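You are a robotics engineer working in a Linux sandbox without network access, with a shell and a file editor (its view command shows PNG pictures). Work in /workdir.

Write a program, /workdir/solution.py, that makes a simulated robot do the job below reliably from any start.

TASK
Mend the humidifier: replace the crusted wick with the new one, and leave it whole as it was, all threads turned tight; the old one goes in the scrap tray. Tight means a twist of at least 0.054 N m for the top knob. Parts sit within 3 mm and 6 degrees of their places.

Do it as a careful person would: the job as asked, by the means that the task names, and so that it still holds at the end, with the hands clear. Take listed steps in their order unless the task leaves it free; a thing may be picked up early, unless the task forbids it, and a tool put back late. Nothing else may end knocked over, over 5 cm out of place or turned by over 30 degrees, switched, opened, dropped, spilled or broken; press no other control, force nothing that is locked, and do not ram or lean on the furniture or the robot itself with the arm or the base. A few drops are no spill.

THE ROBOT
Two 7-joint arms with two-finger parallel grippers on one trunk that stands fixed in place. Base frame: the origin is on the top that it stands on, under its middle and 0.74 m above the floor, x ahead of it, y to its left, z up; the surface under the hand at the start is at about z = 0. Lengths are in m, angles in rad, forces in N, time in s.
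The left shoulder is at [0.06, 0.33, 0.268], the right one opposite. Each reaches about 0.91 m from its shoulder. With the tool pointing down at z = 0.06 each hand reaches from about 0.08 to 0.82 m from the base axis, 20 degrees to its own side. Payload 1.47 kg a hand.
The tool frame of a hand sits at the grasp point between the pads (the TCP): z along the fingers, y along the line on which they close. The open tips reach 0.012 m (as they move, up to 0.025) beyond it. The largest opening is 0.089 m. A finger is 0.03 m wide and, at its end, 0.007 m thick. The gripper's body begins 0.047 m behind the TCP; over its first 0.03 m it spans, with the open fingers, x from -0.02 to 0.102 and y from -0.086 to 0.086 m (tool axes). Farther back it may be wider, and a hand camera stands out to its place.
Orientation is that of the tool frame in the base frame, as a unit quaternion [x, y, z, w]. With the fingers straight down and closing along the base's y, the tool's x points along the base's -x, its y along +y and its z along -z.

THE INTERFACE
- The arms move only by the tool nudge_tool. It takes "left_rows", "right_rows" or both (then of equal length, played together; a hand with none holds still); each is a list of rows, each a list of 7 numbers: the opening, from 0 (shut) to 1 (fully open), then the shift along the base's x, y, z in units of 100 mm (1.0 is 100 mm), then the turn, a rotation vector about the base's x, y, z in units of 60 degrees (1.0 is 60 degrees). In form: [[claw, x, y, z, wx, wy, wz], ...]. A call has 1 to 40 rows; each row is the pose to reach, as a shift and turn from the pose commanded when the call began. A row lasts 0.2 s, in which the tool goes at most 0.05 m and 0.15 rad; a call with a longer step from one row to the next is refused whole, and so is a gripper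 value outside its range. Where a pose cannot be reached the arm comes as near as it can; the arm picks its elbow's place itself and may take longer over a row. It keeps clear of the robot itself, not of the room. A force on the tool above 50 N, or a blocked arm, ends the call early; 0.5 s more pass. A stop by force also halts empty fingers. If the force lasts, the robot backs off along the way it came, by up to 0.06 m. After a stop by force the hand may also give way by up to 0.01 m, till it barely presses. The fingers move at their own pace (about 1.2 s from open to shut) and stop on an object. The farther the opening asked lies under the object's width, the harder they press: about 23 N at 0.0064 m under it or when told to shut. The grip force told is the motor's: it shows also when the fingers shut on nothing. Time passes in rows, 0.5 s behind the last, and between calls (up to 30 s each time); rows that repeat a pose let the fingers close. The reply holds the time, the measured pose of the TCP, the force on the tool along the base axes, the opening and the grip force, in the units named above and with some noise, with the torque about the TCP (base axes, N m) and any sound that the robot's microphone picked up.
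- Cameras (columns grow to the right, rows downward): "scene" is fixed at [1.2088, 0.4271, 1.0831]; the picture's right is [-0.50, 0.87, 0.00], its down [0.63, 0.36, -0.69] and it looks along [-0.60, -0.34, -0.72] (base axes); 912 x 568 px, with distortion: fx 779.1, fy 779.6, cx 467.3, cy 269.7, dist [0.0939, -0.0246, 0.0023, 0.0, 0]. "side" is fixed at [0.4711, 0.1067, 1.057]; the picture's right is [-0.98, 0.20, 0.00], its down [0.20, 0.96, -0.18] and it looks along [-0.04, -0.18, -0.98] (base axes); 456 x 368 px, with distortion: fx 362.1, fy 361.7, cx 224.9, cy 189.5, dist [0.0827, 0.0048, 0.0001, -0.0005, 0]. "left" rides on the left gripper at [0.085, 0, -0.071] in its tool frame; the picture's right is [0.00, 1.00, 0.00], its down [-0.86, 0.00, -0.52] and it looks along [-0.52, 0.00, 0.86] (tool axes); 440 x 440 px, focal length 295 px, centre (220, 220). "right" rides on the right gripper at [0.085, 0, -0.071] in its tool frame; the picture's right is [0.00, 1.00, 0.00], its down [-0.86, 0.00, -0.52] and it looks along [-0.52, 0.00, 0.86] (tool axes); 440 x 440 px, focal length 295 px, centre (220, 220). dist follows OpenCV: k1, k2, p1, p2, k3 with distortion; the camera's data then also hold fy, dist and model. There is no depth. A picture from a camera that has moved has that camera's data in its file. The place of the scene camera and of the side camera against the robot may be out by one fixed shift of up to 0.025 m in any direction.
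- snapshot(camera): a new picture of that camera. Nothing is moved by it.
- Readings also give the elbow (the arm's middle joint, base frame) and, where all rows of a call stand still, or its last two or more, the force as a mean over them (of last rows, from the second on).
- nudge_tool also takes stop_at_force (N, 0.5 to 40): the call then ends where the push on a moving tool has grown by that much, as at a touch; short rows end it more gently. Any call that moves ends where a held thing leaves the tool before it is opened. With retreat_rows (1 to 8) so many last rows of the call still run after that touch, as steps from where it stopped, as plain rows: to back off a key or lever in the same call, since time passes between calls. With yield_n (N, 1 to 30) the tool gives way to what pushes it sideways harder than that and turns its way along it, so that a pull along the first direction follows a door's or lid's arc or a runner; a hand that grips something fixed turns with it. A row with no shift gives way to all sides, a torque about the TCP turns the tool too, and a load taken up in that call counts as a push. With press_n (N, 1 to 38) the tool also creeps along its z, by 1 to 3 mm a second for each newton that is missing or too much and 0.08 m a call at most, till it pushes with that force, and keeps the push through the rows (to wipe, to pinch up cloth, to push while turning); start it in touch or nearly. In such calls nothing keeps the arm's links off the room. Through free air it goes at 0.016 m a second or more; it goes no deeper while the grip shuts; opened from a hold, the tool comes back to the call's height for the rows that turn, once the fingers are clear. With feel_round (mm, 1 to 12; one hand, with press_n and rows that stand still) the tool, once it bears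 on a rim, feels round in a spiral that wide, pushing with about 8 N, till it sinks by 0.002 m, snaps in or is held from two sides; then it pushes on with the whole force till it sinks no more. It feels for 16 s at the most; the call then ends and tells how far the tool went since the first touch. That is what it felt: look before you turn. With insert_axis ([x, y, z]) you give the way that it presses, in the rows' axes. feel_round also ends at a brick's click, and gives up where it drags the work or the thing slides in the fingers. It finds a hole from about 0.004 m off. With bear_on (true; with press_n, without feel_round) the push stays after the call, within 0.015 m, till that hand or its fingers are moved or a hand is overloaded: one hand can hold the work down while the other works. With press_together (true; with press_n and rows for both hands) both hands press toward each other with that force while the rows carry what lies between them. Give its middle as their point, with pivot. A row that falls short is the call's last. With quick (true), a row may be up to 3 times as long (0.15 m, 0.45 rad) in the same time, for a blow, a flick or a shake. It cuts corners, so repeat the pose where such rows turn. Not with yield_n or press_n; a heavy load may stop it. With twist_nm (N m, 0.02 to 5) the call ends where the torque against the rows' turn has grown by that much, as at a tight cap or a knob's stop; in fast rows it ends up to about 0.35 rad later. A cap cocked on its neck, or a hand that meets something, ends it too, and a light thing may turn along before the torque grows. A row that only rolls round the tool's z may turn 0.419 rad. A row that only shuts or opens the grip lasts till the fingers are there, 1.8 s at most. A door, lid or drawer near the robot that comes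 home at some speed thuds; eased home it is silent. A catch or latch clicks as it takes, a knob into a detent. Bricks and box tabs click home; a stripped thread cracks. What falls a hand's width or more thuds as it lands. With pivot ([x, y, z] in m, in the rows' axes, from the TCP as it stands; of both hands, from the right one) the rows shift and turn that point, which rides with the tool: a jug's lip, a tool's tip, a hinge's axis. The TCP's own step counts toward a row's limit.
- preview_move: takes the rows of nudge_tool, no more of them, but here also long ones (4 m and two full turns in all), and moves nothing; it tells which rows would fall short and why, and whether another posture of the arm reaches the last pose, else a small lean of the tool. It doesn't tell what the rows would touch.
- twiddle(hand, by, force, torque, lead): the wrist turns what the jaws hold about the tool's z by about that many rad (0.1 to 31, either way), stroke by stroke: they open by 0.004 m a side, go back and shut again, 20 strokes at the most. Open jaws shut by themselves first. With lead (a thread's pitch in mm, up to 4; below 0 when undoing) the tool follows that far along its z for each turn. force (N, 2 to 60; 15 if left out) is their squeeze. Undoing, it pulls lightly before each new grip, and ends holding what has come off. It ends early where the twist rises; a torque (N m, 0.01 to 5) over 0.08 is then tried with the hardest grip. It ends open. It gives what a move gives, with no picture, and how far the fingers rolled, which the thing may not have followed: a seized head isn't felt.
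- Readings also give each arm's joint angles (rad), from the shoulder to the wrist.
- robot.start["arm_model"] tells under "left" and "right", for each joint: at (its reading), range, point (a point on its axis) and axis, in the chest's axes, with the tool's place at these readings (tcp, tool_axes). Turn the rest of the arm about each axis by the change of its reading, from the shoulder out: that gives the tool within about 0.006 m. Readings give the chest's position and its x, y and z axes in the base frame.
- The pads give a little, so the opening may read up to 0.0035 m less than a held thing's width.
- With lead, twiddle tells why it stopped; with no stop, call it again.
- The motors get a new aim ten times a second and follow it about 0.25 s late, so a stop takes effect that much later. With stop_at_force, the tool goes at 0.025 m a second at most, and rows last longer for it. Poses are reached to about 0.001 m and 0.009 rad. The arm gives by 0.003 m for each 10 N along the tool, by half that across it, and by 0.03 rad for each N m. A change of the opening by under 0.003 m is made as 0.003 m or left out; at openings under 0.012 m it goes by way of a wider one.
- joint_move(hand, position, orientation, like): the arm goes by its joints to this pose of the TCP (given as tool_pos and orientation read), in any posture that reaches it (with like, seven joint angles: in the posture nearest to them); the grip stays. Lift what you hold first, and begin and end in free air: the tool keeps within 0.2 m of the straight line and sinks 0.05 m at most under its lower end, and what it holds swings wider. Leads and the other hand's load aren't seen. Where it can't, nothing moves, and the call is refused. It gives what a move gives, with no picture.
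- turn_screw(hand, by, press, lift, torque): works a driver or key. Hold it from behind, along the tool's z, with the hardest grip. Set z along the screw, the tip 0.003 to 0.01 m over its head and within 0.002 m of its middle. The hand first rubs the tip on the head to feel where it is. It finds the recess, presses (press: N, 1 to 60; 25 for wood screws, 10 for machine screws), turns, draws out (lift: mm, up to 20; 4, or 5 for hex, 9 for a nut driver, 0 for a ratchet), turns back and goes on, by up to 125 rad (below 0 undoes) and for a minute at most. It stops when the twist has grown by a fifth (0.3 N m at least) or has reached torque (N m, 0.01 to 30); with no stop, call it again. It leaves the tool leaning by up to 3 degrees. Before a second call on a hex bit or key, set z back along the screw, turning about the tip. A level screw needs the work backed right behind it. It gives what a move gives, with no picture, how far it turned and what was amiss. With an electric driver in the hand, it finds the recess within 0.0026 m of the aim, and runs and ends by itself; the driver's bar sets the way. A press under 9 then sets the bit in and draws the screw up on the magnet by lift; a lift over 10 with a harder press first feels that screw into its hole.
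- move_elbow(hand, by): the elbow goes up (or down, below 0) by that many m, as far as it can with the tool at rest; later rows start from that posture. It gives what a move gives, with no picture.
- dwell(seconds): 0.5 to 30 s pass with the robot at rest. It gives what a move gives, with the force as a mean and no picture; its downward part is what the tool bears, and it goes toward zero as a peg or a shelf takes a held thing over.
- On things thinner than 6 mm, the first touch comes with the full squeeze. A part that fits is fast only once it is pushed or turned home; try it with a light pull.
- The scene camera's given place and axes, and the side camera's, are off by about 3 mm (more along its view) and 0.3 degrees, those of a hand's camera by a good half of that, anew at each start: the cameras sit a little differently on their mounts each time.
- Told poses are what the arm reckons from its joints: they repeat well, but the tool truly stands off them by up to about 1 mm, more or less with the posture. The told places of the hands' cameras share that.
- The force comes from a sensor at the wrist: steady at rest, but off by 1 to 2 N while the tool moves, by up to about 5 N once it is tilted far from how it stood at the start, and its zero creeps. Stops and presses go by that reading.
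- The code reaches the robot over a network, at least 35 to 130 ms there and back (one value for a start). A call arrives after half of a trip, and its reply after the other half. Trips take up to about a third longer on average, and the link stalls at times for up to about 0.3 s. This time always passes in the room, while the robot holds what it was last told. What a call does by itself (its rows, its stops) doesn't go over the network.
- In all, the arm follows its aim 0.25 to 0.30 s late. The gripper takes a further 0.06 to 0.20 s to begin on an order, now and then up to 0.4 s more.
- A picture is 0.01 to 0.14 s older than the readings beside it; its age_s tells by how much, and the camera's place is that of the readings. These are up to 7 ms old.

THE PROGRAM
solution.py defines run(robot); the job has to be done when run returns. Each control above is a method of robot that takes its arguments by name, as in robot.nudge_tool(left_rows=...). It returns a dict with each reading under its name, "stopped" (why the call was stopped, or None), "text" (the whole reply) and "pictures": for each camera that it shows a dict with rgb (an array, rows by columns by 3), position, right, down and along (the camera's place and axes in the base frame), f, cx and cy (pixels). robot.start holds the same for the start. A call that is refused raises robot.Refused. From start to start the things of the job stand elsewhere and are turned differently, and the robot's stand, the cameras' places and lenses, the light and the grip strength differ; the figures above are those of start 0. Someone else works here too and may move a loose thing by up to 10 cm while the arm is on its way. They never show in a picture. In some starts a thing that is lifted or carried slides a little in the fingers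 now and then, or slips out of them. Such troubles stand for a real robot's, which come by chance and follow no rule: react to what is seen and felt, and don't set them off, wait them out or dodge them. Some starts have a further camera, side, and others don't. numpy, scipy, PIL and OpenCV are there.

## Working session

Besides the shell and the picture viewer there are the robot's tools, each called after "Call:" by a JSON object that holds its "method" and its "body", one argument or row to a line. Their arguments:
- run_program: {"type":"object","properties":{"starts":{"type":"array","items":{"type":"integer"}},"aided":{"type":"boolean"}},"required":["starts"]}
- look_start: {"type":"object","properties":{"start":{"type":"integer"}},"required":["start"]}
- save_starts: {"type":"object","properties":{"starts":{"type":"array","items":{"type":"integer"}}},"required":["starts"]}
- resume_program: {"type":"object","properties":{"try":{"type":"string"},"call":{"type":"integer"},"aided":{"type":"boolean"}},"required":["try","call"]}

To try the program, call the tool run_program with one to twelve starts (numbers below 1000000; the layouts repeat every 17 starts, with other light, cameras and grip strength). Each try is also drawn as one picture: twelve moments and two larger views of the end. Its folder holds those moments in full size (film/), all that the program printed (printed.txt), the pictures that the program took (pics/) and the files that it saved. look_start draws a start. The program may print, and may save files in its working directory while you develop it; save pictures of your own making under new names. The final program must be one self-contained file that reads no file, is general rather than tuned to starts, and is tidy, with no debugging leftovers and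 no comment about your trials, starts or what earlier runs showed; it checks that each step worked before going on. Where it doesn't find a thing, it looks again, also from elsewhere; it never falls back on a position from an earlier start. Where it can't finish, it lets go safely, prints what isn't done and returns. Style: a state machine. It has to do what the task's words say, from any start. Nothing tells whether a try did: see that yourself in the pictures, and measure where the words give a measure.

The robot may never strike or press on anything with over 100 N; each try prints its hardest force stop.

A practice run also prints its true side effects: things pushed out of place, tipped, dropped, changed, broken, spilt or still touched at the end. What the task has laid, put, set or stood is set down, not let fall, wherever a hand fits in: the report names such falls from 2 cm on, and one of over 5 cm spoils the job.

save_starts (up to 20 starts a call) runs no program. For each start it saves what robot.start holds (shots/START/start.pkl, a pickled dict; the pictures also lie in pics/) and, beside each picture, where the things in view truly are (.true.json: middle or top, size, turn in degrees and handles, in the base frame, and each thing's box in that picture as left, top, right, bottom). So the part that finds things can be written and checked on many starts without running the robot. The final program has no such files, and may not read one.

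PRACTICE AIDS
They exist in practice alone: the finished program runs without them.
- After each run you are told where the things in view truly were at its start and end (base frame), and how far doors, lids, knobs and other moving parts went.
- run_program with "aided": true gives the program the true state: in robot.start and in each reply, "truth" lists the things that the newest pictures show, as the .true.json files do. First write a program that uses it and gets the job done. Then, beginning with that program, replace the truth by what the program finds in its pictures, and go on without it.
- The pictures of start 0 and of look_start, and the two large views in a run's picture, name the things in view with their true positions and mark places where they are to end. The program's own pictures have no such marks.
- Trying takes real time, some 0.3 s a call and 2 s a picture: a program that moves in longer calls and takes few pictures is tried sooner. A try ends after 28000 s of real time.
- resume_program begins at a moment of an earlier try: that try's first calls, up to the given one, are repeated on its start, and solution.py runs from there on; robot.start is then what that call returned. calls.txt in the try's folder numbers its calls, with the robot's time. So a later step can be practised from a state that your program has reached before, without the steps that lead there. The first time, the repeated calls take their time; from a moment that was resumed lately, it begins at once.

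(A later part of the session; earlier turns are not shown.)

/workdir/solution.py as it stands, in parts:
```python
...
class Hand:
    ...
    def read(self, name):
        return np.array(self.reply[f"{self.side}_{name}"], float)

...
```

View /workdir/tmp/ends.png

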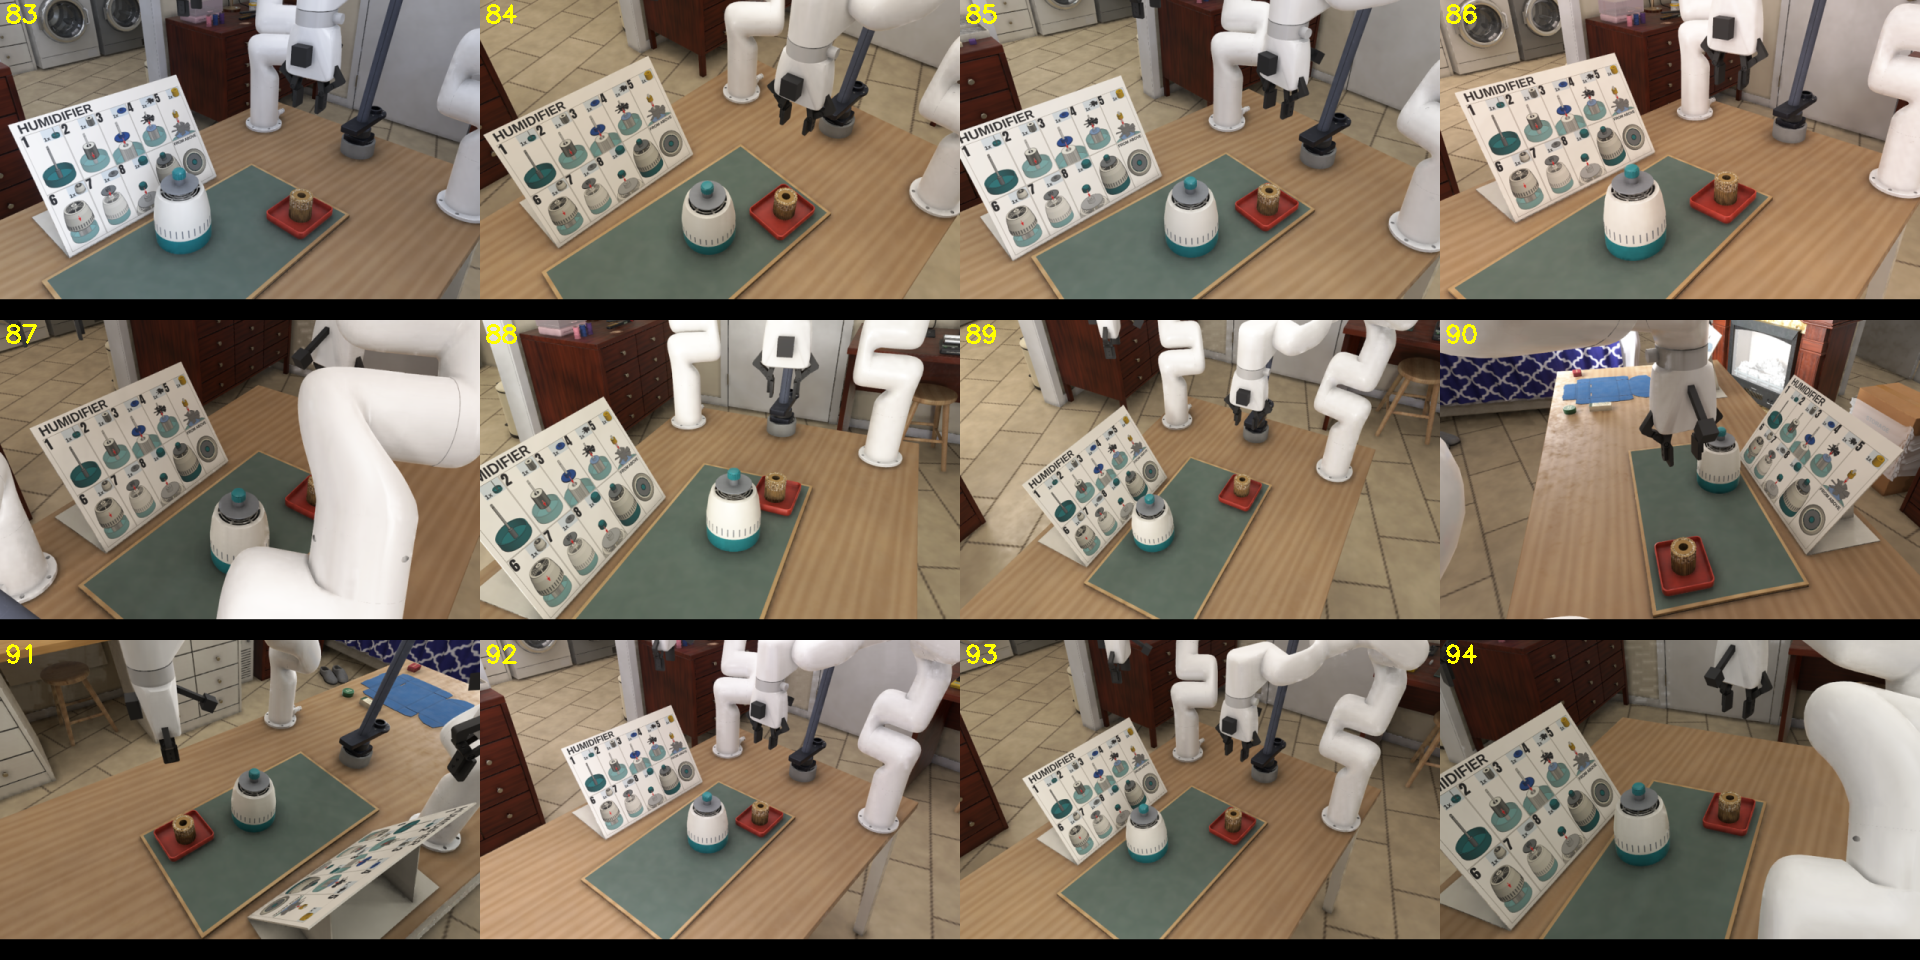

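View /workdir/runs/032_start84/film.png

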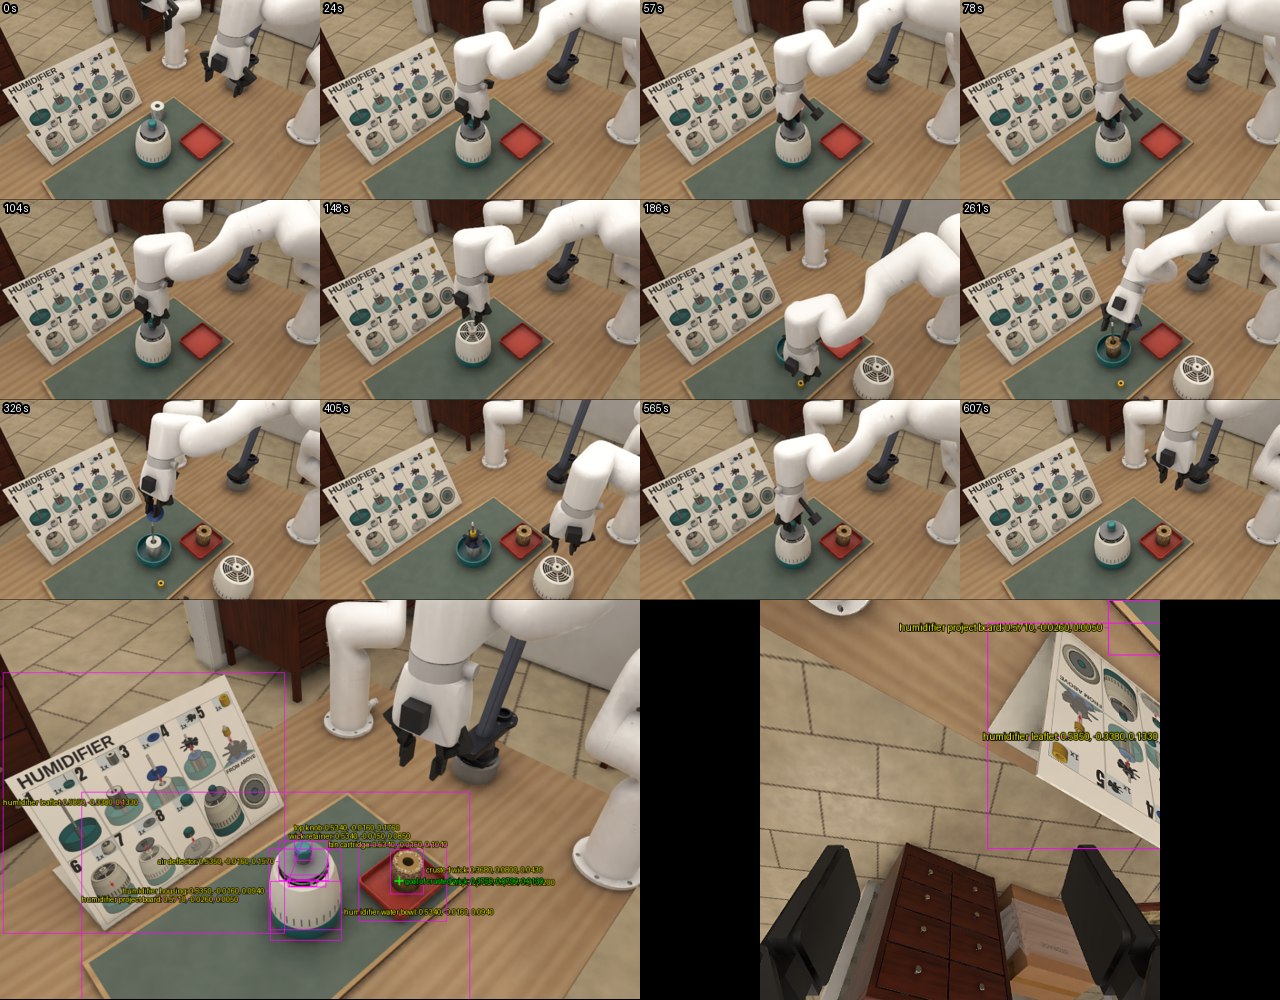

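```bash
cd /workdir && cmp solution.py runs/032_start84/solution.py && echo "solution.py is the version that was tried" && python3 -c "import ast;ast.parse(open('solution.py').read())"
```

```text
solution.py is the version that was tried
```

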